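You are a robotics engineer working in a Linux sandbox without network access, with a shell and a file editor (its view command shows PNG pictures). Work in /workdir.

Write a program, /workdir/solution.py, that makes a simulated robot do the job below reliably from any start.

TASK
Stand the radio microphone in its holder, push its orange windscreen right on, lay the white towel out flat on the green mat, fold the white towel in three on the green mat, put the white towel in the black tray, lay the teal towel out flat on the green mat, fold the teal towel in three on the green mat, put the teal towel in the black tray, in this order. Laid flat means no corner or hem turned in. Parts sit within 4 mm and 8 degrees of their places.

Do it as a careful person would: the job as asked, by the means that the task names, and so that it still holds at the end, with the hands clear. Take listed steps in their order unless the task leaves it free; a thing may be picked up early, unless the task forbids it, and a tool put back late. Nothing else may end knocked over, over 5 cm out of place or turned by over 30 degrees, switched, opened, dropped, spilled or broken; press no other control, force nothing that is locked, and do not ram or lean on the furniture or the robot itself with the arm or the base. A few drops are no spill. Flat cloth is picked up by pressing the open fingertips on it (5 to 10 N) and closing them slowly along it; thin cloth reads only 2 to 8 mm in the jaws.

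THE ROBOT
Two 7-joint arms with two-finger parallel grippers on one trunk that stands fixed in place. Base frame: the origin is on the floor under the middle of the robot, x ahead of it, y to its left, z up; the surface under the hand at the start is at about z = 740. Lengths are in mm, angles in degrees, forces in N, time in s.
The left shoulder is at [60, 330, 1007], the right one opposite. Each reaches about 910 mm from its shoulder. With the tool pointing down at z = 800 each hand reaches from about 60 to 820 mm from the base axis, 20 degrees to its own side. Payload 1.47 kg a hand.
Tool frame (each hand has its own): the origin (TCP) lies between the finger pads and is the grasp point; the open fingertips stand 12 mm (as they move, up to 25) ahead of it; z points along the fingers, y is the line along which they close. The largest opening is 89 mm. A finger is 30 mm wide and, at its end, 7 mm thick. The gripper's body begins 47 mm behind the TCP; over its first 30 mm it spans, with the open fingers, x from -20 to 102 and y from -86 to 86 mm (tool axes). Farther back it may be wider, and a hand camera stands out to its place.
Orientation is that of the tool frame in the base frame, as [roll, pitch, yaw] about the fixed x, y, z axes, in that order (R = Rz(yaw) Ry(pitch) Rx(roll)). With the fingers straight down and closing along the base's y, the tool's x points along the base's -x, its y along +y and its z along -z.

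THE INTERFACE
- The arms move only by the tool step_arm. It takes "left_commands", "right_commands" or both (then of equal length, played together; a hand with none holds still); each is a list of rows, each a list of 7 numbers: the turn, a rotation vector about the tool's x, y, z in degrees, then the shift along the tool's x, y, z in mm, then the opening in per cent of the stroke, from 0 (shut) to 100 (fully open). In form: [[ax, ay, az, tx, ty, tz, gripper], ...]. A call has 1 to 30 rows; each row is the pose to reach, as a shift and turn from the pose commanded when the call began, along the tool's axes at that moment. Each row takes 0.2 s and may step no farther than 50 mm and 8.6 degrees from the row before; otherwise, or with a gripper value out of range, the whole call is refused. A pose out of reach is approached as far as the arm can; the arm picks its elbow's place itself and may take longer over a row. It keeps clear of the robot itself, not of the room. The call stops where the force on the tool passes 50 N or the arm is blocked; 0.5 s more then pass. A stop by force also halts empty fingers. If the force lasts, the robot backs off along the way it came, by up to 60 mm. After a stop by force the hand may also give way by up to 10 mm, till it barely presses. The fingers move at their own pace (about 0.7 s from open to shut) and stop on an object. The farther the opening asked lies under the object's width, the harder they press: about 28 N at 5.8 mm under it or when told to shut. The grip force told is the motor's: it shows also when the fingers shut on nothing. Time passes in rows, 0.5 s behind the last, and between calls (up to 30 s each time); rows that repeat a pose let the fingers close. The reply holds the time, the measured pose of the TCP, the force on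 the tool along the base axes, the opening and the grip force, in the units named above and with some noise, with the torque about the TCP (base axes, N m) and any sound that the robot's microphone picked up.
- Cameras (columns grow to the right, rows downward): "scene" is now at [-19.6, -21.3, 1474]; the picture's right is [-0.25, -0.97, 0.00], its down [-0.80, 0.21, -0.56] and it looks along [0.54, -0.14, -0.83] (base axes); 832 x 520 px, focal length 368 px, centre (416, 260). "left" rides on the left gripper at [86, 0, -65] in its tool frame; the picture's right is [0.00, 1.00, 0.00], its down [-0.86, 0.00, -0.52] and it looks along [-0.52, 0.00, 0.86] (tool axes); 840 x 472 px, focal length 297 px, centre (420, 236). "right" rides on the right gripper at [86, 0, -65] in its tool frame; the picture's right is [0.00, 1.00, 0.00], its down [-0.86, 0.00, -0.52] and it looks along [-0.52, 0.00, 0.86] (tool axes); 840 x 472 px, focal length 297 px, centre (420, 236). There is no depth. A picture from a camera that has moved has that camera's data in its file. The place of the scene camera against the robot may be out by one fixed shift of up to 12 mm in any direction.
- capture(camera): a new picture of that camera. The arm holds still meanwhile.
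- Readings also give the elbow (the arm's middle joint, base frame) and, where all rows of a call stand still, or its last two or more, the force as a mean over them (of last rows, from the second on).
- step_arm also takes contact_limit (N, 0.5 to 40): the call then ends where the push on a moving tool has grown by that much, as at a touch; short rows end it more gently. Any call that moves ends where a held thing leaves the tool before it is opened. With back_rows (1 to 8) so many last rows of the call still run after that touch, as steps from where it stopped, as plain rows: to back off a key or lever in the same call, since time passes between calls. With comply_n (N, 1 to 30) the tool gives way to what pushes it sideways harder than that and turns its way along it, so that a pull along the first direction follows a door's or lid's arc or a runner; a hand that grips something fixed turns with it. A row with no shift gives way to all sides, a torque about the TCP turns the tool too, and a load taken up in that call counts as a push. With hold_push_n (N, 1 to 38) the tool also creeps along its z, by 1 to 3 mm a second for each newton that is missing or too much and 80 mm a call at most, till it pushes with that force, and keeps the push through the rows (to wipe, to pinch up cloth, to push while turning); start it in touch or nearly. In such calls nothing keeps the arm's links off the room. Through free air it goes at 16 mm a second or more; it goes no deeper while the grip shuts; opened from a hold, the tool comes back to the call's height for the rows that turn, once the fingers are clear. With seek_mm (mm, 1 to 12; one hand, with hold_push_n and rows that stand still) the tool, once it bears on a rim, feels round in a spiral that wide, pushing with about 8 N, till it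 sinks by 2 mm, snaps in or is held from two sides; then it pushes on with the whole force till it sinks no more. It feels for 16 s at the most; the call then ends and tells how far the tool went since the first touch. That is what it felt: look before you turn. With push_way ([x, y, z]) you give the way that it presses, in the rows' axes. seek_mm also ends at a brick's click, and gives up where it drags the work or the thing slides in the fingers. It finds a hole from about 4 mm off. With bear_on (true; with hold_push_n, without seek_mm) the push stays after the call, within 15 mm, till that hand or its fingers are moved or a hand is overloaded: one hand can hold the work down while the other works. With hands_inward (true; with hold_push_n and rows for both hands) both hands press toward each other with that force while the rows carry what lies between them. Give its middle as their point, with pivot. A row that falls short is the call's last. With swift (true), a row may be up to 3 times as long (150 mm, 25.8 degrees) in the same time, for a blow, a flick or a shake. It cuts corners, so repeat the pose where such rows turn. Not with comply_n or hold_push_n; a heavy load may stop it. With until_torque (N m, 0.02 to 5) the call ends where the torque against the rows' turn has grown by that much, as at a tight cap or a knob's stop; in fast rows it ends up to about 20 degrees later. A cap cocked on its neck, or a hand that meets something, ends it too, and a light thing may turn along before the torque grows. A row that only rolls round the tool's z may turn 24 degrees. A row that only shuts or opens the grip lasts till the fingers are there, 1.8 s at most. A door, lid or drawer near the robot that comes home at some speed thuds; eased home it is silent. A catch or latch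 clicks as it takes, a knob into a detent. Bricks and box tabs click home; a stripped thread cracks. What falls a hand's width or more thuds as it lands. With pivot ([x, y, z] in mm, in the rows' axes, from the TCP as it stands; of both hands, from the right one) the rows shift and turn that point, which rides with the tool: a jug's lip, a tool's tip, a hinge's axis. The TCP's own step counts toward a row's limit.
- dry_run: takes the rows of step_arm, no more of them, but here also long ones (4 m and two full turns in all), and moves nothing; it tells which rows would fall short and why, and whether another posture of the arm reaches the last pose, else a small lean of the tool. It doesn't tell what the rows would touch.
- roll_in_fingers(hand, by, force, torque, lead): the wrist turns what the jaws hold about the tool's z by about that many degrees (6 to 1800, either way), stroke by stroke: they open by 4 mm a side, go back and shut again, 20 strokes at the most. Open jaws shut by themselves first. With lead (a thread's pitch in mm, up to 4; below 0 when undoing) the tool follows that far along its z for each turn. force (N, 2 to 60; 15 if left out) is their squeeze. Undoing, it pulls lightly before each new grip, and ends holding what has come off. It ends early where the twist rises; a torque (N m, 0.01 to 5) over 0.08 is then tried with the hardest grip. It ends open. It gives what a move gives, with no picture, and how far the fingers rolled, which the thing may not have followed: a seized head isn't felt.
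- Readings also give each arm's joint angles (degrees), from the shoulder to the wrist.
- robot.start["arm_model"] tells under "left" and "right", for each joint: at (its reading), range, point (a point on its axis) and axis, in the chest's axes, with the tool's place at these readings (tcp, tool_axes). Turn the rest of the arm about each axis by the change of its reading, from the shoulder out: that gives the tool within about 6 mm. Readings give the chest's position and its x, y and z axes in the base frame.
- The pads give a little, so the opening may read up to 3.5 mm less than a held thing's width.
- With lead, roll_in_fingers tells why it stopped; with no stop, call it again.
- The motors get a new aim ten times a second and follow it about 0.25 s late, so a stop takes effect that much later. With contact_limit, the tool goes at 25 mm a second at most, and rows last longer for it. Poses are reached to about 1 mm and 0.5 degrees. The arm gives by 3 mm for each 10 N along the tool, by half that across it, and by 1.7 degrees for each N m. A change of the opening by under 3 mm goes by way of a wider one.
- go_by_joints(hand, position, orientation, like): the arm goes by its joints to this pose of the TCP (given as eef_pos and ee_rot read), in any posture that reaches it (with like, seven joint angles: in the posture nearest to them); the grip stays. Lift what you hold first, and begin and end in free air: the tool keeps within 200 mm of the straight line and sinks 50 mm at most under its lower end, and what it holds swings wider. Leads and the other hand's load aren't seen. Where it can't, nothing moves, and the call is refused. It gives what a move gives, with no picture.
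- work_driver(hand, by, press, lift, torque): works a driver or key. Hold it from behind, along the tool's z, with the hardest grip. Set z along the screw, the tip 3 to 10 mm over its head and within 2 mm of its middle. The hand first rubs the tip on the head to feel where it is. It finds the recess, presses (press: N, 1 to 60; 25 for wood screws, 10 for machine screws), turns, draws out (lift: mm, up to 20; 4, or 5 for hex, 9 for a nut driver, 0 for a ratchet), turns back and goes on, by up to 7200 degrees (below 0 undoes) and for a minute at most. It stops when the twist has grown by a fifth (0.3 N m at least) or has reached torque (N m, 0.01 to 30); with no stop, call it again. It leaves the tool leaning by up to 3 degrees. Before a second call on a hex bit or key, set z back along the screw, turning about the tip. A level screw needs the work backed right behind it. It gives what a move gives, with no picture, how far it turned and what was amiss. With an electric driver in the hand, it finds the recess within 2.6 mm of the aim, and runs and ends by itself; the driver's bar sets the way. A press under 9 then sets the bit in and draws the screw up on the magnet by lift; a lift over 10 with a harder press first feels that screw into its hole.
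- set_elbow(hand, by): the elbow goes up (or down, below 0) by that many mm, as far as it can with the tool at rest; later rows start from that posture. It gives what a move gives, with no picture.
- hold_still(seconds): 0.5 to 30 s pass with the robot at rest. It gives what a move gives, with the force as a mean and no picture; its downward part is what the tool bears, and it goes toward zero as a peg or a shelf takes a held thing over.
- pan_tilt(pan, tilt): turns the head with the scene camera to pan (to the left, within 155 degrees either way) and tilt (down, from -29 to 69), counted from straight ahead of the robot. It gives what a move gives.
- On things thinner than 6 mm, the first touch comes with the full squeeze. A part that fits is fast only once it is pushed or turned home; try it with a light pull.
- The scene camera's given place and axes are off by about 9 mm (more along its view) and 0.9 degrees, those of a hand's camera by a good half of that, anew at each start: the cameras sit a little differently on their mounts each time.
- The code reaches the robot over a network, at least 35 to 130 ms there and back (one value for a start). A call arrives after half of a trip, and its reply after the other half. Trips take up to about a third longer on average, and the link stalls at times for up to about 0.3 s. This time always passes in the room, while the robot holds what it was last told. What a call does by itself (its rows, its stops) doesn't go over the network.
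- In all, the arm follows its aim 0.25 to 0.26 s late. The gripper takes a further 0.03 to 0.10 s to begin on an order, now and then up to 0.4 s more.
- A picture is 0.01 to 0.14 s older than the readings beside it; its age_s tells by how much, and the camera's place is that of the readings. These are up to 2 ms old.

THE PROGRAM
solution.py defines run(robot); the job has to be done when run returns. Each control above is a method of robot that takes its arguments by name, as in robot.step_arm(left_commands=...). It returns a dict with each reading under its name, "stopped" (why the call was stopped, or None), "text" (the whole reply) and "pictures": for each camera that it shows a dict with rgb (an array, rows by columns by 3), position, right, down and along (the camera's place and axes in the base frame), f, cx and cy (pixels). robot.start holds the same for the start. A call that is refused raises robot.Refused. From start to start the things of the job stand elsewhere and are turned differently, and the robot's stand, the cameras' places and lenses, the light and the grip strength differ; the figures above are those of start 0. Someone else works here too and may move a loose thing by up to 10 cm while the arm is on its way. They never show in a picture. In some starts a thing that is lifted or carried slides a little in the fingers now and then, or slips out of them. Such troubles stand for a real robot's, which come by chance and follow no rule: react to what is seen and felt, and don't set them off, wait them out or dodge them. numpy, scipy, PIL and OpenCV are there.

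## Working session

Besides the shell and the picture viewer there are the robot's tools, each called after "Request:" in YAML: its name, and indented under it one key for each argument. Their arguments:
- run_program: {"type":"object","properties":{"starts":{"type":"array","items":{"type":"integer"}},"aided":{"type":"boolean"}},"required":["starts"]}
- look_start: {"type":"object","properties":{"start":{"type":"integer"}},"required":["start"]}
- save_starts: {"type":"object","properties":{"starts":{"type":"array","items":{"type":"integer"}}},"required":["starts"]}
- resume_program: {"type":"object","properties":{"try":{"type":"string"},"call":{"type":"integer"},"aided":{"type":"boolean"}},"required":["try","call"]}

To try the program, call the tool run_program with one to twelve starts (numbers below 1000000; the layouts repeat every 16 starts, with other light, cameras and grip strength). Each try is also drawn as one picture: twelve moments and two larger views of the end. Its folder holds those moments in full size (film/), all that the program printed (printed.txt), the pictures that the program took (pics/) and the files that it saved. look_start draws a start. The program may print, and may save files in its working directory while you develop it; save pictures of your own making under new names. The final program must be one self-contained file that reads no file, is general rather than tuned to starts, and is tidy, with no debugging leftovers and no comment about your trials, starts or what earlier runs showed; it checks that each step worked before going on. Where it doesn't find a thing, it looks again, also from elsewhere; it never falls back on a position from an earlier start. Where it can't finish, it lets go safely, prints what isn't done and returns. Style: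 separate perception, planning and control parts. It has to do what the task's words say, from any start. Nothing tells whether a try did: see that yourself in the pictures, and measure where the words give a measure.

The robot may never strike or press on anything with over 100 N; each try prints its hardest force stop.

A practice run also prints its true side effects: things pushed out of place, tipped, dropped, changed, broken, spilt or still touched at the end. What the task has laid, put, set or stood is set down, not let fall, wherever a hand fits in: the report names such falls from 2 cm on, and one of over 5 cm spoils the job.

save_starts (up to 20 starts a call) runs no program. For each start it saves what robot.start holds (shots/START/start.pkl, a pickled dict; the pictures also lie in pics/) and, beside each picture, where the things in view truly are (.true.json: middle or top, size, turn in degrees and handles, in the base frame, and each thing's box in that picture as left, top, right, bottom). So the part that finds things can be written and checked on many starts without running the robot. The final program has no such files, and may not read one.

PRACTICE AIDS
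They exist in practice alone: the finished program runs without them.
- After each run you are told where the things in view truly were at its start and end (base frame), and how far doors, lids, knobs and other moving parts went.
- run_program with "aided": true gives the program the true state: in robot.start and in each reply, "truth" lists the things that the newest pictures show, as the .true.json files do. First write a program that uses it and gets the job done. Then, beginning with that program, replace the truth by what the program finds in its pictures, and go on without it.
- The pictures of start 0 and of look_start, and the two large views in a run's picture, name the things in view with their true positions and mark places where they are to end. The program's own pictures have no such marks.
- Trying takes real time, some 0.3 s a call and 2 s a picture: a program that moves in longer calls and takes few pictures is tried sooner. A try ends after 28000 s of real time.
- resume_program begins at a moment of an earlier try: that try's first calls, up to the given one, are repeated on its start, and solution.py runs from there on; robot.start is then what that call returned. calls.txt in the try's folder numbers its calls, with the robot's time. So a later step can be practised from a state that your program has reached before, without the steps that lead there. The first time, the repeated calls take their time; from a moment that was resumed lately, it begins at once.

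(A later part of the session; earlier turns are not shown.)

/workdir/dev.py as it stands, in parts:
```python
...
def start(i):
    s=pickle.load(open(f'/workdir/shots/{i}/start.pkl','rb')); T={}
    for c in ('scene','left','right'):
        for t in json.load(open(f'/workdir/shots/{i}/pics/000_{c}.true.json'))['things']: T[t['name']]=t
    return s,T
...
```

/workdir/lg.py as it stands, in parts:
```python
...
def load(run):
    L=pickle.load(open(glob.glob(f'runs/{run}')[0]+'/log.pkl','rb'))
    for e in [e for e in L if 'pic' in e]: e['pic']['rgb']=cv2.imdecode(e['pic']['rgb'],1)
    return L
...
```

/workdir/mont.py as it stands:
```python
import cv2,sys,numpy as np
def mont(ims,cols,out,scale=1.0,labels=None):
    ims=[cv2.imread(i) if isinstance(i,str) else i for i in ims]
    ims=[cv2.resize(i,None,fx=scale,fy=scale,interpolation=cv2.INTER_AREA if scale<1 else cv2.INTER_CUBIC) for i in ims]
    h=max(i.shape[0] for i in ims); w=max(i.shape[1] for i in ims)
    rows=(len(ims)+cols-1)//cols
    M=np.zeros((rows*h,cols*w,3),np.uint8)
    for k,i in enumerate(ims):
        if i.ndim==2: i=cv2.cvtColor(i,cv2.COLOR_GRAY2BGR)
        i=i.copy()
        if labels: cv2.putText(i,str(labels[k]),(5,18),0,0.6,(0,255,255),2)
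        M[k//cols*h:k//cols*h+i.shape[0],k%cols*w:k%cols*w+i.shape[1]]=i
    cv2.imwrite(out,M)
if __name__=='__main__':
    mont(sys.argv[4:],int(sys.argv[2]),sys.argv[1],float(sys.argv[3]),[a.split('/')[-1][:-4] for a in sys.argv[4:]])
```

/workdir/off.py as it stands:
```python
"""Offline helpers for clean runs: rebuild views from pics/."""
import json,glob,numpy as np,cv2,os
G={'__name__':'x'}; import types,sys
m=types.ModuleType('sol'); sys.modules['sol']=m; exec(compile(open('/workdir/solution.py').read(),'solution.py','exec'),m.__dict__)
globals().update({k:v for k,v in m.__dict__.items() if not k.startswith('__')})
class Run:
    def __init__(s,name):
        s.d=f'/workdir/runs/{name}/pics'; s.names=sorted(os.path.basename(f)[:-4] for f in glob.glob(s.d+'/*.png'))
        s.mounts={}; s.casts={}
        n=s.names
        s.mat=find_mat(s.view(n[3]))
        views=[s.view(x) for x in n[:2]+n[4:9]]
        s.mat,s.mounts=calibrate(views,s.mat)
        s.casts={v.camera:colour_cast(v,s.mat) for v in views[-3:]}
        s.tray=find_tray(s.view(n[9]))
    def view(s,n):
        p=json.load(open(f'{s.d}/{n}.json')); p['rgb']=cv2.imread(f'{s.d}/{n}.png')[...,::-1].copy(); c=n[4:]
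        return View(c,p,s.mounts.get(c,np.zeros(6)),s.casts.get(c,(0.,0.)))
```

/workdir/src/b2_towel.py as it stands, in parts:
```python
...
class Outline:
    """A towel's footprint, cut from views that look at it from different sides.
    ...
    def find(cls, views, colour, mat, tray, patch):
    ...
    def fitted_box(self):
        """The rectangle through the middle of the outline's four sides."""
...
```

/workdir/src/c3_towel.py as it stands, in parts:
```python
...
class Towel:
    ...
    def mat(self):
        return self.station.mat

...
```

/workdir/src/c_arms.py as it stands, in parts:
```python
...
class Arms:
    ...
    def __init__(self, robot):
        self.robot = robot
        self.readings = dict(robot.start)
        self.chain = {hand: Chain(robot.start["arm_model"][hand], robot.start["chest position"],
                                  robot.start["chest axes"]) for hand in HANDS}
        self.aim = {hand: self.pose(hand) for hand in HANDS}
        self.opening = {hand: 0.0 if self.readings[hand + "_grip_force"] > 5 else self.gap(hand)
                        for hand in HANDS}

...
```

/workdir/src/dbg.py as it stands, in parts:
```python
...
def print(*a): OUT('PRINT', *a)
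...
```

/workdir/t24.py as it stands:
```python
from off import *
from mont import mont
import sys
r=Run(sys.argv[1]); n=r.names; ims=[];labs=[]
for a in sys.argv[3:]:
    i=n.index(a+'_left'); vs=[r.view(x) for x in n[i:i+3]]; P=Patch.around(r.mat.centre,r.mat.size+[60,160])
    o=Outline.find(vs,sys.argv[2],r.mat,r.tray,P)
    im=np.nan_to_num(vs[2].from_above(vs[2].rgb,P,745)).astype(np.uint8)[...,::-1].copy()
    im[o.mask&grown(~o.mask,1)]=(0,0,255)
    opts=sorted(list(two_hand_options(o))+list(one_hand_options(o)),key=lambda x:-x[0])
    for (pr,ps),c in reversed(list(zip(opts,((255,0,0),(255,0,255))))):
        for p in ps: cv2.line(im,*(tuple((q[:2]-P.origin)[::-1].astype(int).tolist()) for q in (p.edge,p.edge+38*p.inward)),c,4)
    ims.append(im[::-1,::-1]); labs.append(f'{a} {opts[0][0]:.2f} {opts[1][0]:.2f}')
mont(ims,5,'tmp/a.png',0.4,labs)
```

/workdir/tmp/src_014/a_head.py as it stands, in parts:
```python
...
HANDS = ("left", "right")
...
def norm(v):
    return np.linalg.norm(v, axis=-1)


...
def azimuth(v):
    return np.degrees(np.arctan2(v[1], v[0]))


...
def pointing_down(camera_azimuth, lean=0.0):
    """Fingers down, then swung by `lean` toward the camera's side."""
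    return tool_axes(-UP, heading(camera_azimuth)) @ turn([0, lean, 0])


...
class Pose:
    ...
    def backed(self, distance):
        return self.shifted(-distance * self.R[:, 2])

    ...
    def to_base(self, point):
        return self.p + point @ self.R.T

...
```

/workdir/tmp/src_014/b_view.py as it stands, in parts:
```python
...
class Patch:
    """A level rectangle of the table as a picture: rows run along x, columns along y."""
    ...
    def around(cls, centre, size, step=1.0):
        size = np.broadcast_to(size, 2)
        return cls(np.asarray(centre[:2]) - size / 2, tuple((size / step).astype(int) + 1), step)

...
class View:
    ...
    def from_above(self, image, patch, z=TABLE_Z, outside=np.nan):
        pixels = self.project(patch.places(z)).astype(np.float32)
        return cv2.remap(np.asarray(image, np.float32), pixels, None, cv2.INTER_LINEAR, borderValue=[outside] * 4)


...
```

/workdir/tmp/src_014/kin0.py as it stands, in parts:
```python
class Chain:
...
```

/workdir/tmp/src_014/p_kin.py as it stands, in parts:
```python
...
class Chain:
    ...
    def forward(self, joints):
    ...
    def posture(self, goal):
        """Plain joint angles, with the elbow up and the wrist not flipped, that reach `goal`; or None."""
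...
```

View /workdir/runs/021_start130/film.png

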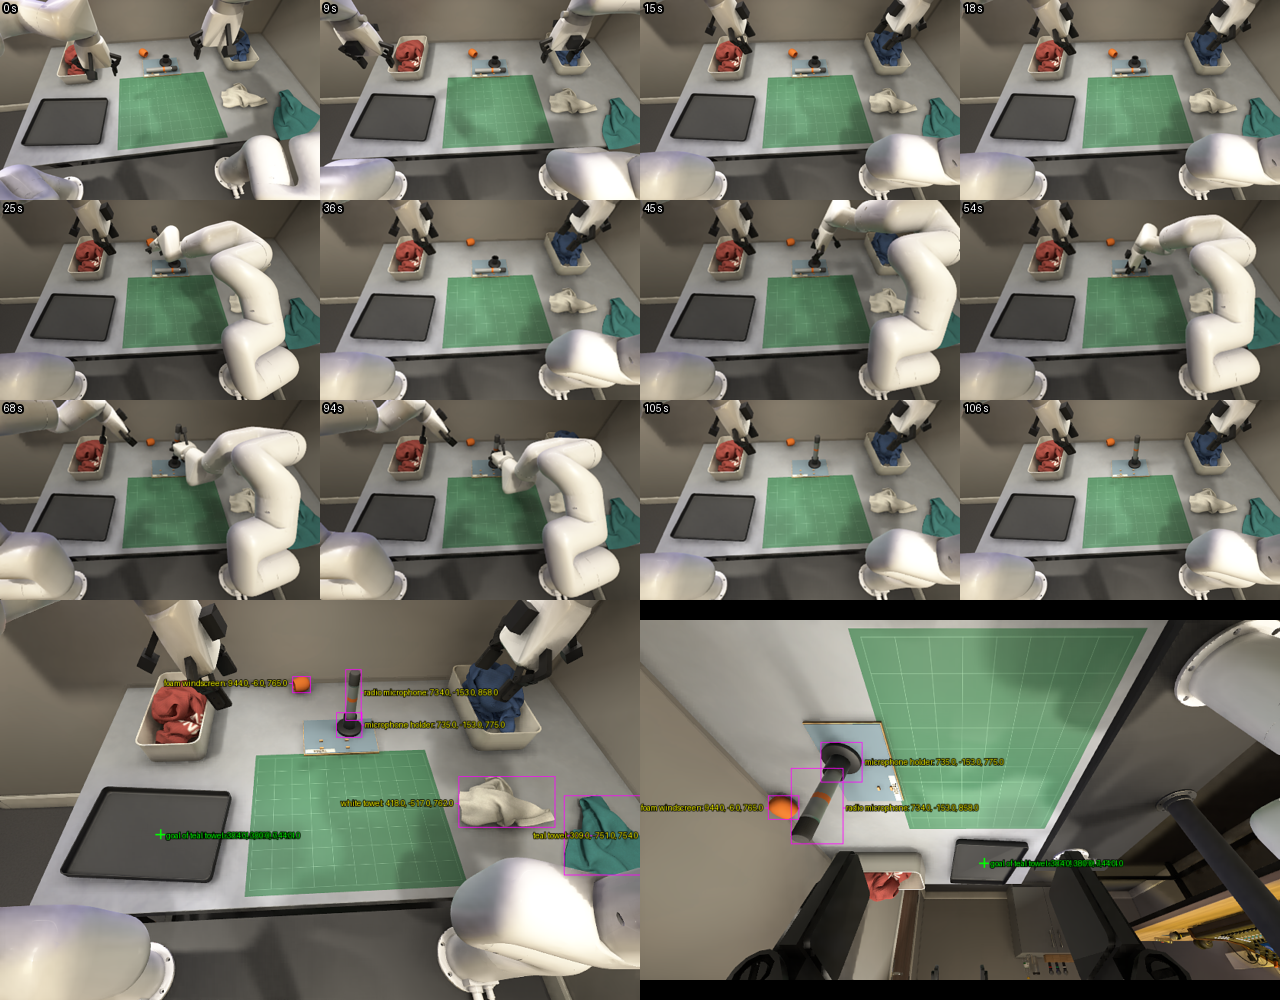

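View /workdir/tmp/c.png

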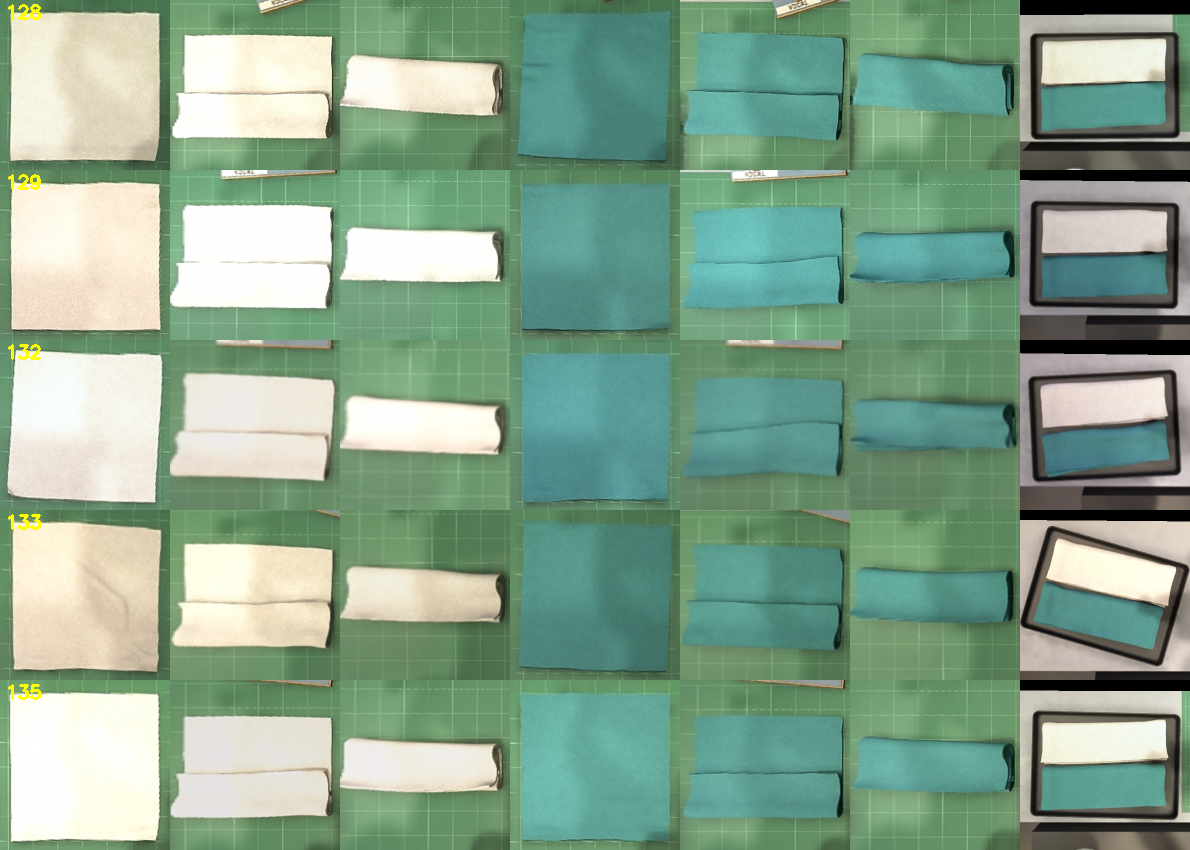

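View /workdir/tmp/d.png

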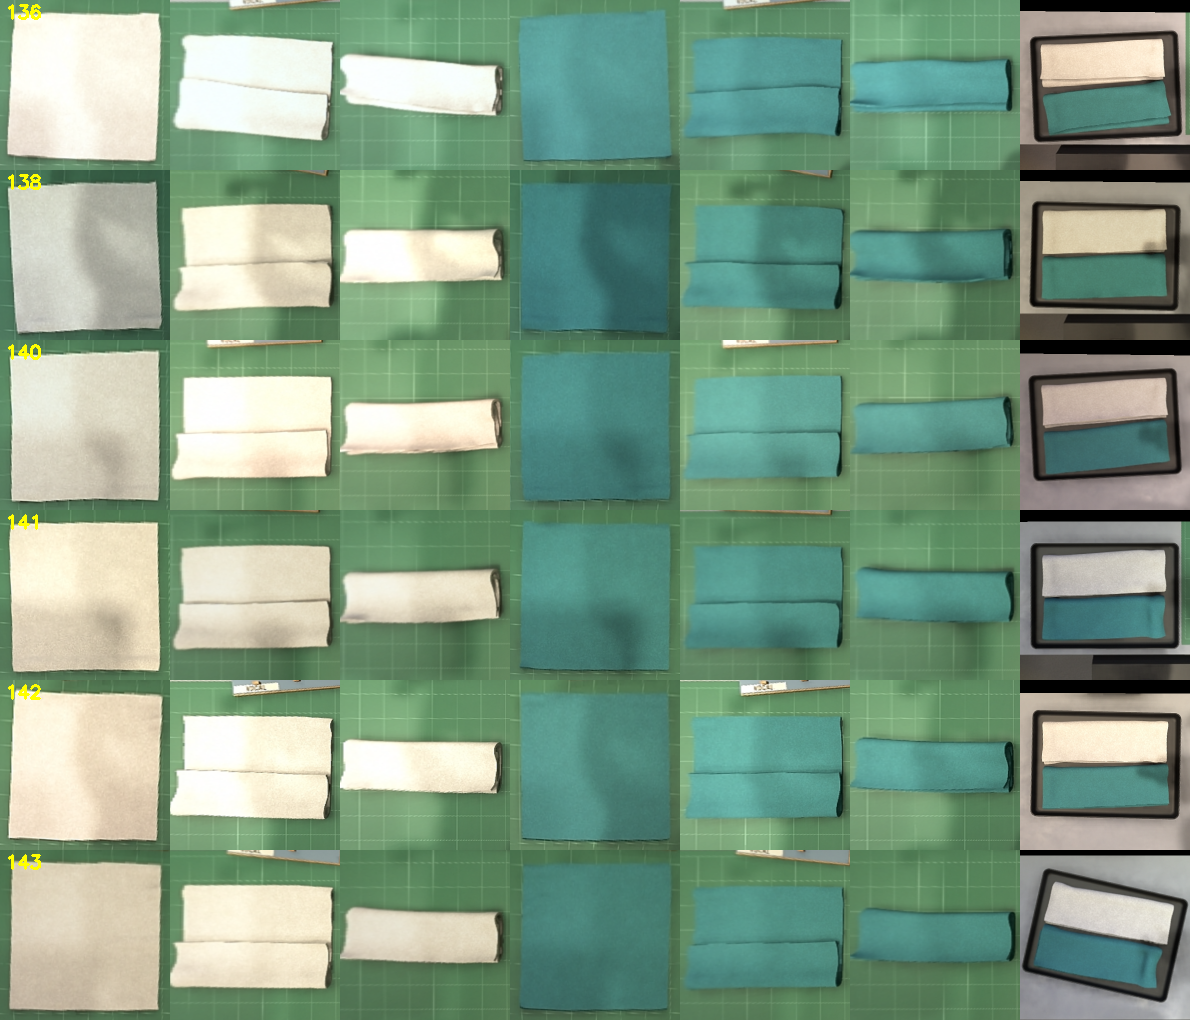

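```bash
cd /workdir && cat > t26.py <<'EOF'
from off import *
import pickle
np.set_printoptions(precision=0,suppress=True)
s=pickle.load(open('shots/2/start.pkl','rb'))
print(np.array(s['arm_model']['right']['range']).tolist())
for h in HANDS:
    ch=Chain(s['arm_model'][h],s['chest position'],s['chest axes']); c=np.array([944,-6,765.])
    print(h,ch.shoulder,[(e,round(norm(np.subtract(*ch.forward(np.array([0,25,0,e,0,0,0.]))[1][[5,1]])))) for e in (0,10,20,25,30,35,40)])
    for lean in (50,60,65,70,75,80):
        R=pointing_down(azimuth(c-ch.shoulder),lean)
        b=next((b for b in range(0,120,2) if ch.posture(Pose(c,R).backed(b)) is not None),None)
        print(lean,b,ch.posture(Pose(c,R).backed(b)))
EOF
python3 t26.py
```

```text
[[-175.0, 175.0], [-116.0, 118.0], [-175.0, 175.0], [-3.0, 181.0], [-175.0, 175.0], [-95.0, 178.0], [-175.0, 175.0]]
left [  60.  330. 1007.] [(0, 636), (10, 645), (20, 649), (25, 649), (30, 648), (35, 645), (40, 642)]
50 86 [21. 83.  0. 31. -0. 16. -0.]
60 74 [21. 88.  0. 33.  0. -0. -0.]
65 74 [21. 90.  0. 33. -0. -8. -0.]
70 78 [ 21.  93.   0.  33.  -0. -16.  -0.]
75 84 [ 21.  96.   0.  30.  -0. -22.   0.]
80 96 [ 21.  99.  -0.  31.  -0. -30.   0.]
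right [  60. -330. 1007.] [(0, 636), (10, 645), (20, 649), (25, 649), (30, 648), (35, 645), (40, 642)]
50 82 [20. 83.  0. 32. -0. 15. -0.]
60 70 [20. 88.  0. 33. -0. -1. -0.]
65 70 [20. 90.  0. 33. -0. -8. -0.]
70 74 [ 20.  93.   0.  33.  -0. -16.   0.]
75 82 [ 20.  95.   0.  33.  -0. -23.   0.]
80 92 [ 20.  99.   0.  30.  -0. -29.   0.]
```

```bash
cd /workdir && python3 t24.py 021_start136 white 140 159 179 199 219 237 256 275 294 310 330 347 371; cat > t27.py <<'EOF'
from off import *
from mont import mont
r=Run('021_start132'); n=r.names
import re
a=[l for l in open('tmp/c.txt') if 'start132' in l][0]; a=re.search(r'(\d{3})w1',a)[1]
i=n.index(a+'_left'); vs=[r.view(x) for x in n[i:i+3]]
o=Outline.find(vs,'white',r.mat,r.tray,Patch.around(r.mat.centre,r.mat.size+[60,160])); c=o.fitted_box().to_base([-130,130])
mont([np.nan_to_num(v.from_above(v.rgb,Patch.around(c,120,.5),743)).astype(np.uint8)[::-1,::-1,::-1] for v in vs],3,'tmp/b.png')
EOF
python3 t27.py
```

```text
(no output)
```

View /workdir/tmp/b.png

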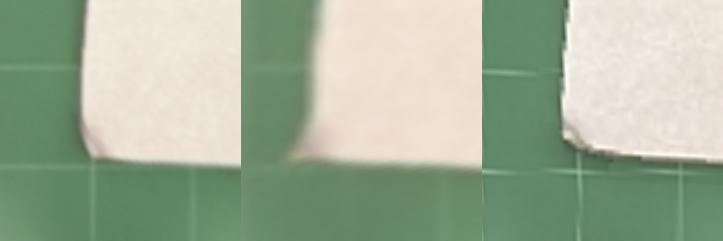

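View /workdir/tmp/a.png

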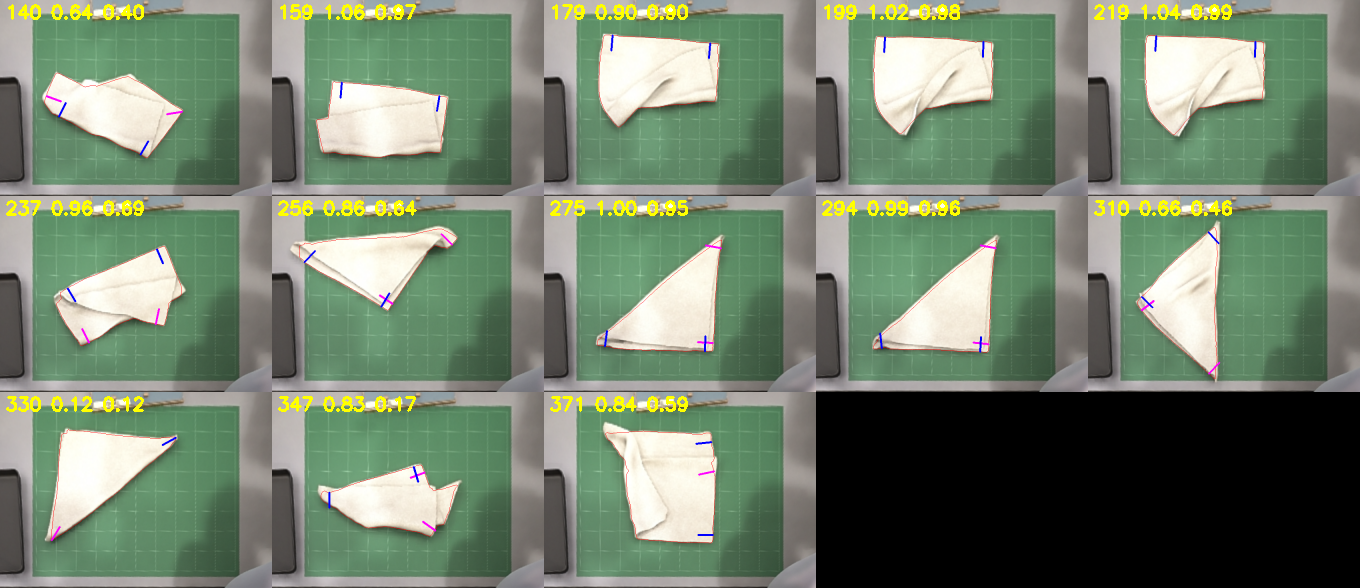

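Request:
run_program:
  starts: [5008,5010,5011,5013,5014,5016,5017,5018,5019,5020,5022,5023]

```text
start 5008: the program ran to its end; ended at 523 s after 320 calls; force stops 0; side effects: none; picture: runs/022_start5008/film.png
truly, at the start (base frame, mm): microphone holder middle [769.0, -274.0, 775.0], turned 33.0 degrees; radio microphone middle [673.0, -230.0, 764.0], turned -163.0 degrees; foam windscreen middle [780.0, -15.0, 768.0], turned -12.0 degrees; white towel middle [321.0, -567.0, 760.0], its own corners [[411.0, -573.0, 754.0], [320.0, -543.0, 742.0], [364.0, -501.0, 759.0], [254.0, -696.0, 749.0]], 26% lying open; green mat top [425.0, -170.0, 740.0], turned 90.0 degrees; stage tray top [327.0, 257.0, 744.0], turned -89.0 degrees; teal towel middle [305.0, -814.0, 755.0], its own corners [[398.0, -857.0, 743.0], [323.0, -795.0, 742.0], [163.0, -715.0, 715.0], [284.0, -960.0, 743.0]], 47% lying open; black tray middle [327.0, 257.0, 752.0], turned -89.0 degrees
truly, at the end (base frame, mm): microphone holder middle [769.0, -273.0, 775.0], turned 33.0 degrees; radio microphone middle [769.0, -273.0, 858.0], turned 3.0 degrees; foam windscreen middle [769.0, -273.0, 941.0], turned -32.0 degrees; white towel middle [382.0, 263.0, 753.0], its own corners [[343.0, 117.0, 765.0], [334.0, 408.0, 762.0], [418.0, 407.0, 754.0], [428.0, 121.0, 753.0]], 34% lying open; green mat top [425.0, -170.0, 740.0], turned 90.0 degrees; stage tray top [327.0, 257.0, 744.0], turned -89.0 degrees; teal towel middle [274.0, 261.0, 753.0], its own corners [[226.0, 407.0, 761.0], [231.0, 116.0, 762.0], [318.0, 120.0, 755.0], [307.0, 407.0, 753.0]], 35% lying open; black tray middle [327.0, 257.0, 752.0], turned -89.0 degrees
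The job is done.

start 5010: the program ran to its end; ended at 721 s after 419 calls; force stops 0; side effects: none; picture: runs/022_start5010/film.png
truly, at the start (base frame, mm): microphone holder middle [736.0, -153.0, 775.0], turned -86.0 degrees; radio microphone middle [666.0, -120.0, 764.0], turned 180.0 degrees; foam windscreen middle [830.0, -15.0, 765.0], turned -49.0 degrees; white towel middle [418.0, -517.0, 762.0], its own corners [[500.0, -508.0, 769.0], [415.0, -479.0, 742.0], [475.0, -439.0, 743.0], [370.0, -658.0, 750.0]], 26% lying open; green mat top [425.0, -120.0, 740.0], turned 90.0 degrees; stage tray top [384.0, 380.0, 744.0], turned -95.0 degrees; teal towel middle [309.0, -751.0, 754.0], its own corners [[393.0, -809.0, 743.0], [322.0, -743.0, 742.0], [168.0, -621.0, 739.0], [265.0, -895.0, 743.0]], 48% lying open; vocal board middle [705.0, -120.0, 747.0], turned -90.0 degrees; black tray middle [384.0, 380.0, 752.0], turned -95.0 degrees
truly, at the end (base frame, mm): microphone holder middle [736.0, -153.0, 775.0], turned -86.0 degrees; radio microphone middle [736.0, -153.0, 858.0], turned 27.0 degrees; foam windscreen middle [736.0, -153.0, 941.0], turned -61.0 degrees; white towel middle [440.0, 376.0, 753.0], its own corners [[470.0, 234.0, 758.0], [384.0, 235.0, 760.0], [400.0, 525.0, 767.0], [486.0, 522.0, 752.0]], 35% lying open; green mat top [425.0, -120.0, 740.0], turned 90.0 degrees; stage tray top [384.0, 380.0, 744.0], turned -95.0 degrees; teal towel middle [328.0, 386.0, 754.0], its own corners [[292.0, 535.0, 765.0], [283.0, 243.0, 765.0], [363.0, 244.0, 754.0], [372.0, 530.0, 753.0]], 33% lying open; black tray middle [384.0, 380.0, 752.0], turned -95.0 degrees
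Setting up the microphone: stopped in row 8 (right hand): the held thing left the tool; the commanded pose is now the measured one; trying again.
Laying out the white towel: stopped in row 12 (right hand): the held thing left the tool; the commanded pose is now the measured one; trying again.
Laying out the white towel: stopped in row 13 (right hand): the held thing left the tool; the commanded pose is now the measured one; trying again.
The job is done.

start 5011: the program ran to its end; ended at 547 s after 316 calls; force stops 0; side effects: none; picture: runs/022_start5011/film.png
truly, at the start (base frame, mm): microphone holder middle [764.0, -246.0, 773.0], turned -169.0 degrees; radio microphone middle [666.0, -120.0, 764.0], turned 180.0 degrees; foam windscreen middle [769.0, -47.0, 777.0], turned 125.0 degrees; white towel middle [401.0, -515.0, 763.0], its own corners [[483.0, -507.0, 767.0], [397.0, -489.0, 743.0], [451.0, -446.0, 766.0], [372.0, -652.0, 744.0]], 25% lying open; green mat top [425.0, -120.0, 740.0], turned 90.0 degrees; stage tray top [333.0, 337.0, 744.0], turned -89.0 degrees; teal towel middle [410.0, -824.0, 755.0], its own corners [[500.0, -862.0, 743.0], [427.0, -801.0, 743.0], [253.0, -723.0, 743.0], [401.0, -947.0, 774.0]], 45% lying open; black tray middle [333.0, 337.0, 752.0], turned -89.0 degrees
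truly, at the end (base frame, mm): microphone holder middle [758.0, -279.0, 766.0], turned -173.0 degrees; radio microphone middle [758.0, -278.0, 849.0], turned 5.0 degrees; foam windscreen middle [758.0, -278.0, 932.0], turned 108.0 degrees; white towel middle [387.0, 343.0, 753.0], its own corners [[352.0, 196.0, 764.0], [431.0, 201.0, 758.0], [420.0, 490.0, 753.0], [335.0, 486.0, 763.0]], 35% lying open; green mat top [425.0, -120.0, 740.0], turned 90.0 degrees; stage tray top [333.0, 337.0, 744.0], turned -89.0 degrees; teal towel middle [278.0, 338.0, 753.0], its own corners [[243.0, 190.0, 769.0], [325.0, 195.0, 756.0], [308.0, 483.0, 753.0], [221.0, 481.0, 765.0]], 36% lying open; black tray middle [333.0, 337.0, 752.0], turned -89.0 degrees
The job is done.

start 5013: the program ran to its end; ended at 594 s after 355 calls; force stops 0; side effects: none; picture: runs/022_start5013/film.png
truly, at the start (base frame, mm): microphone holder middle [738.0, -190.0, 775.0], turned -77.0 degrees; radio microphone middle [666.0, -117.0, 764.0], turned 165.0 degrees; foam windscreen middle [811.0, -83.0, 773.0], turned 159.0 degrees; white towel middle [400.0, -492.0, 763.0], its own corners [[481.0, -483.0, 767.0], [395.0, -467.0, 743.0], [450.0, -424.0, 766.0], [379.0, -631.0, 745.0]], 25% lying open; green mat top [425.0, -70.0, 740.0], turned 90.0 degrees; stage tray top [373.0, 439.0, 744.0], turned -106.0 degrees; teal towel middle [341.0, -711.0, 756.0], its own corners [[434.0, -751.0, 743.0], [359.0, -693.0, 742.0], [182.0, -614.0, 743.0], [330.0, -859.0, 743.0]], 47% lying open; black tray middle [373.0, 439.0, 752.0], turned -106.0 degrees
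truly, at the end (base frame, mm): microphone holder middle [737.0, -190.0, 775.0], turned -76.0 degrees; radio microphone middle [737.0, -190.0, 858.0], turned 7.0 degrees; foam windscreen middle [737.0, -190.0, 941.0], turned 176.0 degrees; white towel middle [424.0, 420.0, 753.0], its own corners [[415.0, 575.0, 761.0], [347.0, 291.0, 765.0], [430.0, 269.0, 753.0], [495.0, 548.0, 753.0]], 35% lying open; green mat top [425.0, -70.0, 740.0], turned 90.0 degrees; stage tray top [373.0, 439.0, 744.0], turned -106.0 degrees; teal towel middle [322.0, 453.0, 753.0], its own corners [[329.0, 302.0, 752.0], [390.0, 583.0, 757.0], [306.0, 608.0, 765.0], [243.0, 323.0, 770.0]], 35% lying open
The job is done.

start 5014: the program ran to its end; ended at 577 s after 337 calls; force stops 0; side effects: none; picture: runs/022_start5014/film.png
truly, at the start (base frame, mm): microphone holder middle [754.0, -240.0, 775.0], turned -63.0 degrees; radio microphone middle [663.0, -122.0, 764.0], turned 177.0 degrees; foam windscreen middle [738.0, -16.0, 777.0], turned -113.0 degrees; white towel middle [307.0, -515.0, 762.0], its own corners [[413.0, -521.0, 764.0], [316.0, -483.0, 742.0], [370.0, -459.0, 758.0], [222.0, -644.0, 743.0]], 28% lying open; green mat top [425.0, -120.0, 740.0], turned 90.0 degrees; stage tray top [355.0, 379.0, 744.0], turned -88.0 degrees; teal towel middle [459.0, -804.0, 755.0], its own corners [[551.0, -833.0, 743.0], [472.0, -782.0, 743.0], [288.0, -739.0, 743.0], [471.0, -947.0, 753.0]], 46% lying open; black tray middle [355.0, 379.0, 752.0], turned -88.0 degrees; vocal board middle [702.0, -124.0, 747.0], turned -93.0 degrees
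truly, at the end (base frame, mm): microphone holder middle [745.0, -217.0, 775.0], turned -64.0 degrees; radio microphone middle [745.0, -218.0, 858.0], turned 10.0 degrees; foam windscreen middle [745.0, -218.0, 941.0], turned -127.0 degrees; white towel middle [411.0, 381.0, 754.0], its own corners [[380.0, 235.0, 763.0], [459.0, 237.0, 756.0], [444.0, 524.0, 753.0], [359.0, 523.0, 771.0]], 35% lying open; green mat top [425.0, -120.0, 740.0], turned 90.0 degrees; stage tray top [355.0, 379.0, 744.0], turned -88.0 degrees; teal towel middle [304.0, 379.0, 753.0], its own corners [[354.0, 236.0, 752.0], [333.0, 526.0, 753.0], [250.0, 522.0, 762.0], [267.0, 232.0, 762.0]], 35% lying open
The job is done.

start 5016: the program ran to its end; ended at 683 s after 381 calls; force stops 0; side effects: none; picture: runs/022_start5016/film.png
truly, at the start (base frame, mm): microphone holder middle [790.0, -213.0, 775.0], turned 111.0 degrees; radio microphone middle [670.0, -121.0, 764.0], turned -174.0 degrees; foam windscreen middle [725.0, -41.0, 777.0], turned -150.0 degrees; white towel middle [311.0, -509.0, 763.0], its own corners [[390.0, -497.0, 765.0], [307.0, -475.0, 742.0], [359.0, -436.0, 743.0], [272.0, -649.0, 747.0]], 25% lying open; green mat top [425.0, -120.0, 740.0], turned 90.0 degrees; stage tray top [333.0, 338.0, 744.0], turned -87.0 degrees; teal towel middle [358.0, -801.0, 756.0], its own corners [[458.0, -824.0, 743.0], [373.0, -776.0, 743.0], [222.0, -684.0, 746.0], [397.0, -887.0, 754.0]], 37% lying open; black tray middle [333.0, 338.0, 752.0], turned -87.0 degrees; vocal board middle [709.0, -116.0, 747.0], turned -84.0 degrees
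truly, at the end (base frame, mm): microphone holder middle [767.0, -199.0, 775.0], turned 114.0 degrees; radio microphone middle [767.0, -199.0, 858.0], turned 8.0 degrees; foam windscreen middle [767.0, -199.0, 941.0], turned -163.0 degrees; white towel middle [391.0, 347.0, 753.0], its own corners [[354.0, 200.0, 760.0], [441.0, 213.0, 765.0], [414.0, 495.0, 752.0], [330.0, 489.0, 766.0]], 35% lying open; green mat top [425.0, -120.0, 740.0], turned 90.0 degrees; stage tray top [333.0, 338.0, 744.0], turned -87.0 degrees; teal towel middle [280.0, 338.0, 753.0], its own corners [[222.0, 482.0, 762.0], [247.0, 187.0, 763.0], [331.0, 199.0, 755.0], [307.0, 489.0, 755.0]], 35% lying open; black tray middle [333.0, 338.0, 752.0], turned -87.0 degrees
The job is done.

start 5017: the program ran to its end; ended at 583 s after 352 calls; force stops 0; side effects: none; picture: runs/022_start5017/film.png
truly, at the start (base frame, mm): microphone holder middle [732.0, -182.0, 774.0], turned -90.0 degrees; radio microphone middle [663.0, -63.0, 764.0], turned -180.0 degrees; foam windscreen middle [842.0, -123.0, 768.0], turned 10.0 degrees; white towel middle [318.0, -477.0, 763.0], its own corners [[409.0, -521.0, 766.0], [324.0, -448.0, 742.0], [384.0, -419.0, 747.0], [253.0, -605.0, 745.0]], 27% lying open; green mat top [425.0, -70.0, 740.0], turned 90.0 degrees; stage tray top [335.0, 373.0, 744.0], turned -89.0 degrees; teal towel middle [449.0, -779.0, 757.0], its own corners [[549.0, -793.0, 743.0], [460.0, -753.0, 743.0], [304.0, -670.0, 753.0], [509.0, -858.0, 757.0]], 33% lying open; black tray middle [335.0, 373.0, 752.0], turned -89.0 degrees; vocal board middle [702.0, -62.0, 747.0], turned -90.0 degrees; blue t-shirt middle [795.0, -564.0, 800.0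], its own corners (two of the hem, then the upper outer ends) [[705.0, -538.0, 746.0], [753.0, -555.0, 745.0], [689.0, -586.0, 760.0], [722.0, -603.0, 745.0]], the middle of its top edge [829.0, -582.0, 842.0], 9% lying open; laundry tub middle [785.0, -563.0, 780.0], turned -90.0 degrees
truly, at the end (base frame, mm): microphone holder middle [748.0, -150.0, 775.0], turned -91.0 degrees; radio microphone middle [748.0, -151.0, 858.0], turned 11.0 degrees; foam windscreen middle [748.0, -151.0, 941.0], turned 9.0 degrees; white towel middle [391.0, 374.0, 754.0], its own corners [[429.0, 240.0, 764.0], [357.0, 228.0, 763.0], [342.0, 517.0, 766.0], [423.0, 520.0, 756.0]], 34% lying open; green mat top [425.0, -70.0, 740.0], turned 90.0 degrees; stage tray top [335.0, 373.0, 744.0], turned -89.0 degrees; teal towel middle [282.0, 373.0, 754.0], its own corners [[330.0, 233.0, 757.0], [252.0, 223.0, 763.0], [231.0, 512.0, 774.0], [314.0, 519.0, 753.0]], 34% lying open; black tray middle [335.0, 373.0, 752.0], turned -89.0 degrees
The job is done.

start 5018: the program ran to its end; ended at 608 s after 359 calls; force stops 0; side effects: none; picture: runs/022_start5018/film.png
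truly, at the start (base frame, mm): microphone holder middle [749.0, -230.0, 773.0], turned 97.0 degrees; radio microphone middle [673.0, -89.0, 764.0], turned 170.0 degrees; foam windscreen middle [822.0, 53.0, 768.0], turned -152.0 degrees; white towel middle [340.0, -496.0, 762.0], its own corners [[443.0, -500.0, 746.0], [344.0, -468.0, 742.0], [383.0, -442.0, 750.0], [278.0, -623.0, 746.0]], 27% lying open; green mat top [425.0, -120.0, 740.0], turned 90.0 degrees; stage tray top [332.0, 360.0, 744.0], turned -91.0 degrees; teal towel middle [361.0, -809.0, 756.0], its own corners [[454.0, -850.0, 743.0], [372.0, -794.0, 742.0], [200.0, -714.0, 743.0], [354.0, -947.0, 759.0]], 47% lying open; vocal board middle [712.0, -96.0, 747.0], turned -100.0 degrees; black tray middle [332.0, 360.0, 752.0], turned -91.0 degrees
truly, at the end (base frame, mm): microphone holder middle [739.0, -263.0, 766.0], turned 97.0 degrees; radio microphone middle [739.0, -263.0, 849.0], turned 1.0 degrees; foam windscreen middle [739.0, -263.0, 932.0], turned -161.0 degrees; white towel middle [386.0, 364.0, 753.0], its own corners [[343.0, 217.0, 765.0], [337.0, 508.0, 762.0], [424.0, 511.0, 753.0], [429.0, 221.0, 753.0]], 35% lying open; green mat top [425.0, -120.0, 740.0], turned 90.0 degrees; stage tray top [332.0, 360.0, 744.0], turned -91.0 degrees; teal towel middle [272.0, 383.0, 754.0], its own corners [[244.0, 228.0, 750.0], [295.0, 246.0, 753.0], [325.0, 516.0, 758.0], [250.0, 520.0, 772.0]], 36% lying open
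The job is done.

start 5019: the program ran to its end; ended at 580 s after 338 calls; force stops 0; side effects: none; picture: runs/022_start5019/film.png
truly, at the start (base frame, mm): microphone holder middle [769.0, -202.0, 772.0], turned 137.0 degrees; radio microphone middle [664.0, -80.0, 764.0], turned -172.0 degrees; foam windscreen middle [757.0, 13.0, 777.0], turned -51.0 degrees; white towel middle [428.0, -420.0, 763.0], its own corners [[509.0, -411.0, 772.0], [422.0, -394.0, 743.0], [475.0, -349.0, 765.0], [406.0, -561.0, 744.0]], 26% lying open; green mat top [425.0, -20.0, 740.0], turned 90.0 degrees; stage tray top [437.0, 494.0, 744.0], turned -82.0 degrees; teal towel middle [369.0, -673.0, 755.0], its own corners [[464.0, -702.0, 743.0], [385.0, -650.0, 743.0], [200.0, -598.0, 743.0], [377.0, -820.0, 743.0]], 47% lying open; vocal board middle [703.0, -74.0, 747.0], turned -82.0 degrees; black tray middle [437.0, 494.0, 752.0], turned -82.0 degrees
truly, at the end (base frame, mm): microphone holder middle [770.0, -227.0, 766.0], turned 137.0 degrees; radio microphone middle [770.0, -227.0, 849.0], turned 10.0 degrees; foam windscreen middle [770.0, -227.0, 932.0], turned -4.0 degrees; white towel middle [490.0, 501.0, 754.0], its own corners [[504.0, 652.0, 753.0], [422.0, 633.0, 771.0], [467.0, 353.0, 772.0], [546.0, 365.0, 758.0]], 35% lying open; green mat top [425.0, -20.0, 740.0], turned 90.0 degrees; stage tray top [437.0, 493.0, 744.0], turned -82.0 degrees; teal towel middle [384.0, 486.0, 753.0], its own corners [[445.0, 352.0, 754.0], [399.0, 640.0, 755.0], [318.0, 625.0, 759.0], [358.0, 335.0, 759.0]], 35% lying open
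The job is done.

start 5020: the program ran to its end; ended at 688 s after 434 calls; force stops 0; side effects: none; picture: runs/022_start5020/film.png
truly, at the start (base frame, mm): microphone holder middle [737.0, -137.0, 774.0], turned 97.0 degrees; radio microphone middle [657.0, -18.0, 764.0], turned -177.0 degrees; foam windscreen middle [869.0, -26.0, 768.0], turned 103.0 degrees; white towel middle [342.0, -405.0, 764.0], its own corners [[441.0, -429.0, 747.0], [344.0, -376.0, 742.0], [403.0, -354.0, 760.0], [277.0, -535.0, 746.0]], 26% lying open; green mat top [425.0, -20.0, 740.0], turned 90.0 degrees; stage tray top [415.0, 493.0, 744.0], turned -87.0 degrees; teal towel middle [389.0, -743.0, 757.0], its own corners [[490.0, -763.0, 743.0], [407.0, -715.0, 743.0], [252.0, -635.0, 752.0], [391.0, -847.0, 790.0]], 39% lying open; black tray middle [415.0, 493.0, 752.0], turned -87.0 degrees; blue t-shirt middle [795.0, -514.0, 800.0], its own corners (two of the hem, then the upper outer ends) [[705.0, -489.0, 746.0], [752.0, -505.0, 745.0], [689.0, -536.0, 760.0], [722.0, -553.0, 745.0]], the middle of its top edge [828.0, -533.0, 842.0], 9% lying open; laundry tub middle [785.0, -513.0, 780.0], turned -90.0 degrees
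truly, at the end (base frame, mm): microphone holder middle [738.0, -176.0, 766.0], turned 97.0 degrees; radio microphone middle [737.0, -176.0, 849.0], turned 6.0 degrees; foam windscreen middle [737.0, -176.0, 932.0], turned 88.0 degrees; white towel middle [470.0, 493.0, 753.0], its own corners [[433.0, 345.0, 763.0], [416.0, 638.0, 765.0], [501.0, 638.0, 753.0], [519.0, 350.0, 754.0]], 34% lying open; green mat top [425.0, -20.0, 740.0], turned 90.0 degrees; stage tray top [415.0, 493.0, 744.0], turned -87.0 degrees; teal towel middle [361.0, 488.0, 753.0], its own corners [[416.0, 348.0, 754.0], [329.0, 340.0, 759.0], [304.0, 629.0, 775.0], [387.0, 636.0, 753.0]], 35% lying open
Setting up the microphone: the part has moved; trying again.
Putting away the teal towel: the hands cannot get at the towel.
Putting away the teal towel: the hands cannot get at the towel.
The job is done.

start 5022: the program ran to its end; ended at 612 s after 348 calls; force stops 0; side effects: none; picture: runs/022_start5022/film.png
truly, at the start (base frame, mm): microphone holder middle [762.0, -209.0, 775.0], turned 68.0 degrees; radio microphone middle [653.0, -129.0, 764.0], turned -175.0 degrees; foam windscreen middle [848.0, -103.0, 768.0], turned 142.0 degrees; white towel middle [417.0, -500.0, 763.0], its own corners [[522.0, -518.0, 759.0], [412.0, -475.0, 742.0], [467.0, -426.0, 770.0], [401.0, -642.0, 745.0]], 27% lying open; green mat top [425.0, -120.0, 740.0], turned 90.0 degrees; stage tray top [448.0, 395.0, 744.0], turned -91.0 degrees; teal towel middle [425.0, -779.0, 756.0], its own corners [[509.0, -817.0, 743.0], [428.0, -770.0, 742.0], [291.0, -714.0, 743.0], [427.0, -918.0, 743.0]], 41% lying open; black tray middle [448.0, 395.0, 752.0], turned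 -91.0 degrees; vocal board middle [692.0, -126.0, 747.0], turned -85.0 degrees
truly, at the end (base frame, mm): microphone holder middle [745.0, -208.0, 775.0], turned 68.0 degrees; radio microphone middle [745.0, -208.0, 858.0], turned 8.0 degrees; foam windscreen middle [745.0, -208.0, 941.0], turned 137.0 degrees; white towel middle [507.0, 392.0, 754.0], its own corners [[457.0, 248.0, 765.0], [457.0, 538.0, 764.0], [544.0, 540.0, 754.0], [542.0, 248.0, 760.0]], 35% lying open; green mat top [425.0, -120.0, 740.0], turned 90.0 degrees; stage tray top [448.0, 395.0, 744.0], turned -91.0 degrees; teal towel middle [394.0, 399.0, 754.0], its own corners [[357.0, 251.0, 764.0], [435.0, 252.0, 754.0], [431.0, 543.0, 754.0], [347.0, 543.0, 766.0]], 34% lying open; black tray middle [448.0, 395.0, 752.0], turned -91.0 degrees
The job is done.

start 5023: the program ran to its end; ended at 722 s after 417 calls; force stops 0; side effects: none; picture: runs/022_start5023/film.png
truly, at the start (base frame, mm): microphone holder middle [747.0, -134.0, 775.0], turned -104.0 degrees; radio microphone middle [652.0, -73.0, 764.0], turned 174.0 degrees; foam windscreen middle [784.0, 42.0, 773.0], turned 105.0 degrees; white towel middle [401.0, -469.0, 763.0], its own corners [[504.0, -487.0, 753.0], [396.0, -443.0, 743.0], [448.0, -399.0, 767.0], [375.0, -607.0, 747.0]], 27% lying open; green mat top [425.0, -70.0, 740.0], turned 90.0 degrees; stage tray top [396.0, 433.0, 744.0], turned -103.0 degrees; teal towel middle [334.0, -786.0, 756.0], its own corners [[429.0, -827.0, 743.0], [347.0, -773.0, 742.0], [175.0, -691.0, 743.0], [326.0, -897.0, 773.0]], 45% lying open; black tray middle [396.0, 433.0, 752.0], turned -103.0 degrees
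truly, at the end (base frame, mm): microphone holder middle [730.0, -137.0, 775.0], turned -104.0 degrees; radio microphone middle [730.0, -137.0, 858.0], turned 11.0 degrees; foam windscreen middle [730.0, -137.0, 941.0], turned 92.0 degrees; white towel middle [450.0, 419.0, 753.0], its own corners [[464.0, 273.0, 756.0], [382.0, 283.0, 759.0], [427.0, 570.0, 766.0], [510.0, 556.0, 753.0]], 35% lying open; green mat top [425.0, -70.0, 740.0], turned 90.0 degrees; stage tray top [396.0, 433.0, 744.0], turned -103.0 degrees; teal towel middle [348.0, 448.0, 754.0], its own corners [[325.0, 592.0, 769.0], [411.0, 586.0, 754.0], [364.0, 306.0, 759.0], [296.0, 303.0, 769.0]], 35% lying open; black tray middle [396.0, 433.0, 752.0], turned -103.0 degrees
The job is done.
```

```bash
cd /workdir; (python3 t22.py tmp/c.png 022_start500 022_start501[0-6] > tmp/c.txt & python3 t22.py tmp/d.png 022_start501[7-9] 022_start502 > tmp/d.txt; wait); cat tmp/c.txt tmp/d.txt | sed -E '/start(5018|5020)/!s/ [0-9]{3}([wt])/ \1/g'; ls runs/022_start5018/pics | grep png | tail -16 | tr '\n' ' '
```

```text
start5008 w(0.54) w(0.72) w1(0.99 297x297/5) w2(0.66 199x297/3) w3(0.32 95x295/4) t(0.50 161x294/51) t(0.85) t1(0.98 297x296/5) t2(0.67 203x296/4) t3(0.32 100x292/9)
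start5010 w(0.46) w(0.40) w(0.53) w1(0.98 297x297/4) w2(0.68 208x296/5) w3(0.34 103x293/5) t(0.46 151x269/51) t(0.91) t1(0.98 295x297/6) t2(0.65 196x297/2) t3(0.31 95x295/6)
start5011 w(0.54) w1(1.00 298x299/4) w2(0.67 202x300/4) w3(0.34 101x297/5) t(0.56 215x244/60) t1(0.97 295x295/8) t2(0.68 204x297/7) t3(0.33 102x294/7)
start5013 w(0.71) w1(1.00 298x300/5) w2(0.67 202x299/4) w3(0.33 100x297/5) t(0.38 137x261/41) t(0.52) t(0.90) t1(0.99 297x300/8) t2(0.69 206x299/6) t3(0.34 103x297/8)
start5014 w(0.30) w(0.52) w1(0.98 297x295/8) w2(0.66 200x295/6) w3(0.33 100x294/5) t(0.43 146x253/77) t1(0.96 293x294/7) t2(0.66 201x295/4) t3(0.33 101x293/5)
start5016 w(0.44) w(0.42) w(0.86) w1(0.98 295x297/7) w2(0.68 205x298/6) w3(0.33 101x292/6) t(0.39 113x341/39) t(0.45) t(0.90) t1(0.98 297x297/5) t2(0.67 202x296/6) t3(0.32 98x291/5)
start5017 w(0.38) w(0.61) w1(0.98 297x296/6) w2(0.66 200x297/5) w3(0.32 97x296/5) t(0.48 163x257/39) t1(0.98 297x297/4) t2(0.64 194x294/6) t3(0.31 95x292/7)
start5018 143w(0.42) 162w(0.58) 182w1(0.98 295x296/6) 198w2(0.67 202x297/5) 214w3(0.33 99x296/6) 269t(0.43 145x260/31) 286t(0.50) 305t(0.63) 324t1(0.98 298x296/7) 339t2(0.64 194x296/4) 356t3(0.32 99x291/4)
start5019 w(0.48) w1(0.97 293x295/6) w2(0.67 201x297/6) w3(0.32 99x295/7) t(0.42 130x314/38) t1(0.96 295x294/8) t2(0.66 199x295/6) t3(0.32 99x290/6)
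start5020 188w(0.48) 207w2(0.62 190x294/11) 227w1(1.00 298x300/4) 243w2(0.68 202x300/3) 259w3(0.32 97x297/5) 316t(0.46 142x321/45) 335t1(0.96 293x294/5) 351t2(0.67 205x296/5) 356t2(0.67 205x296/5) 361t2(0.67 205x296/5) 380t2(0.67 206x294/9) 399t1(0.99 298x298/4) 416t2(0.66 200x298/4) 431t3(0.32 97x293/6)
start5022 w(0.46) w(0.58) w1(0.99 295x300/9) w2(0.68 205x299/5) w3(0.34 103x296/6) t(0.70 245x262/62) t1(0.98 296x298/8) t2(0.66 199x297/6) t3(0.32 98x293/6)
start5023 w(0.45) w(0.54) w(0.55) w1(0.98 298x296/4) w2(0.68 207x296/5) w3(0.34 104x295/5) t(0.31 199x143/29) t(0.47) t(0.74) t(0.93 283x295/13) t1(0.98 295x297/5) t2(0.63 192x295/6) t3(0.32 97x290/9)
341_right.png 342_scene.png 356_left.png 357_right.png 358_scene.png 359_scene.png 369_scene.png 374_scene.png 378_left.png 381_left.png 383_scene.png 387_left.png 390_left.png 393_left.png 394_right.png 395_scene.png 
```

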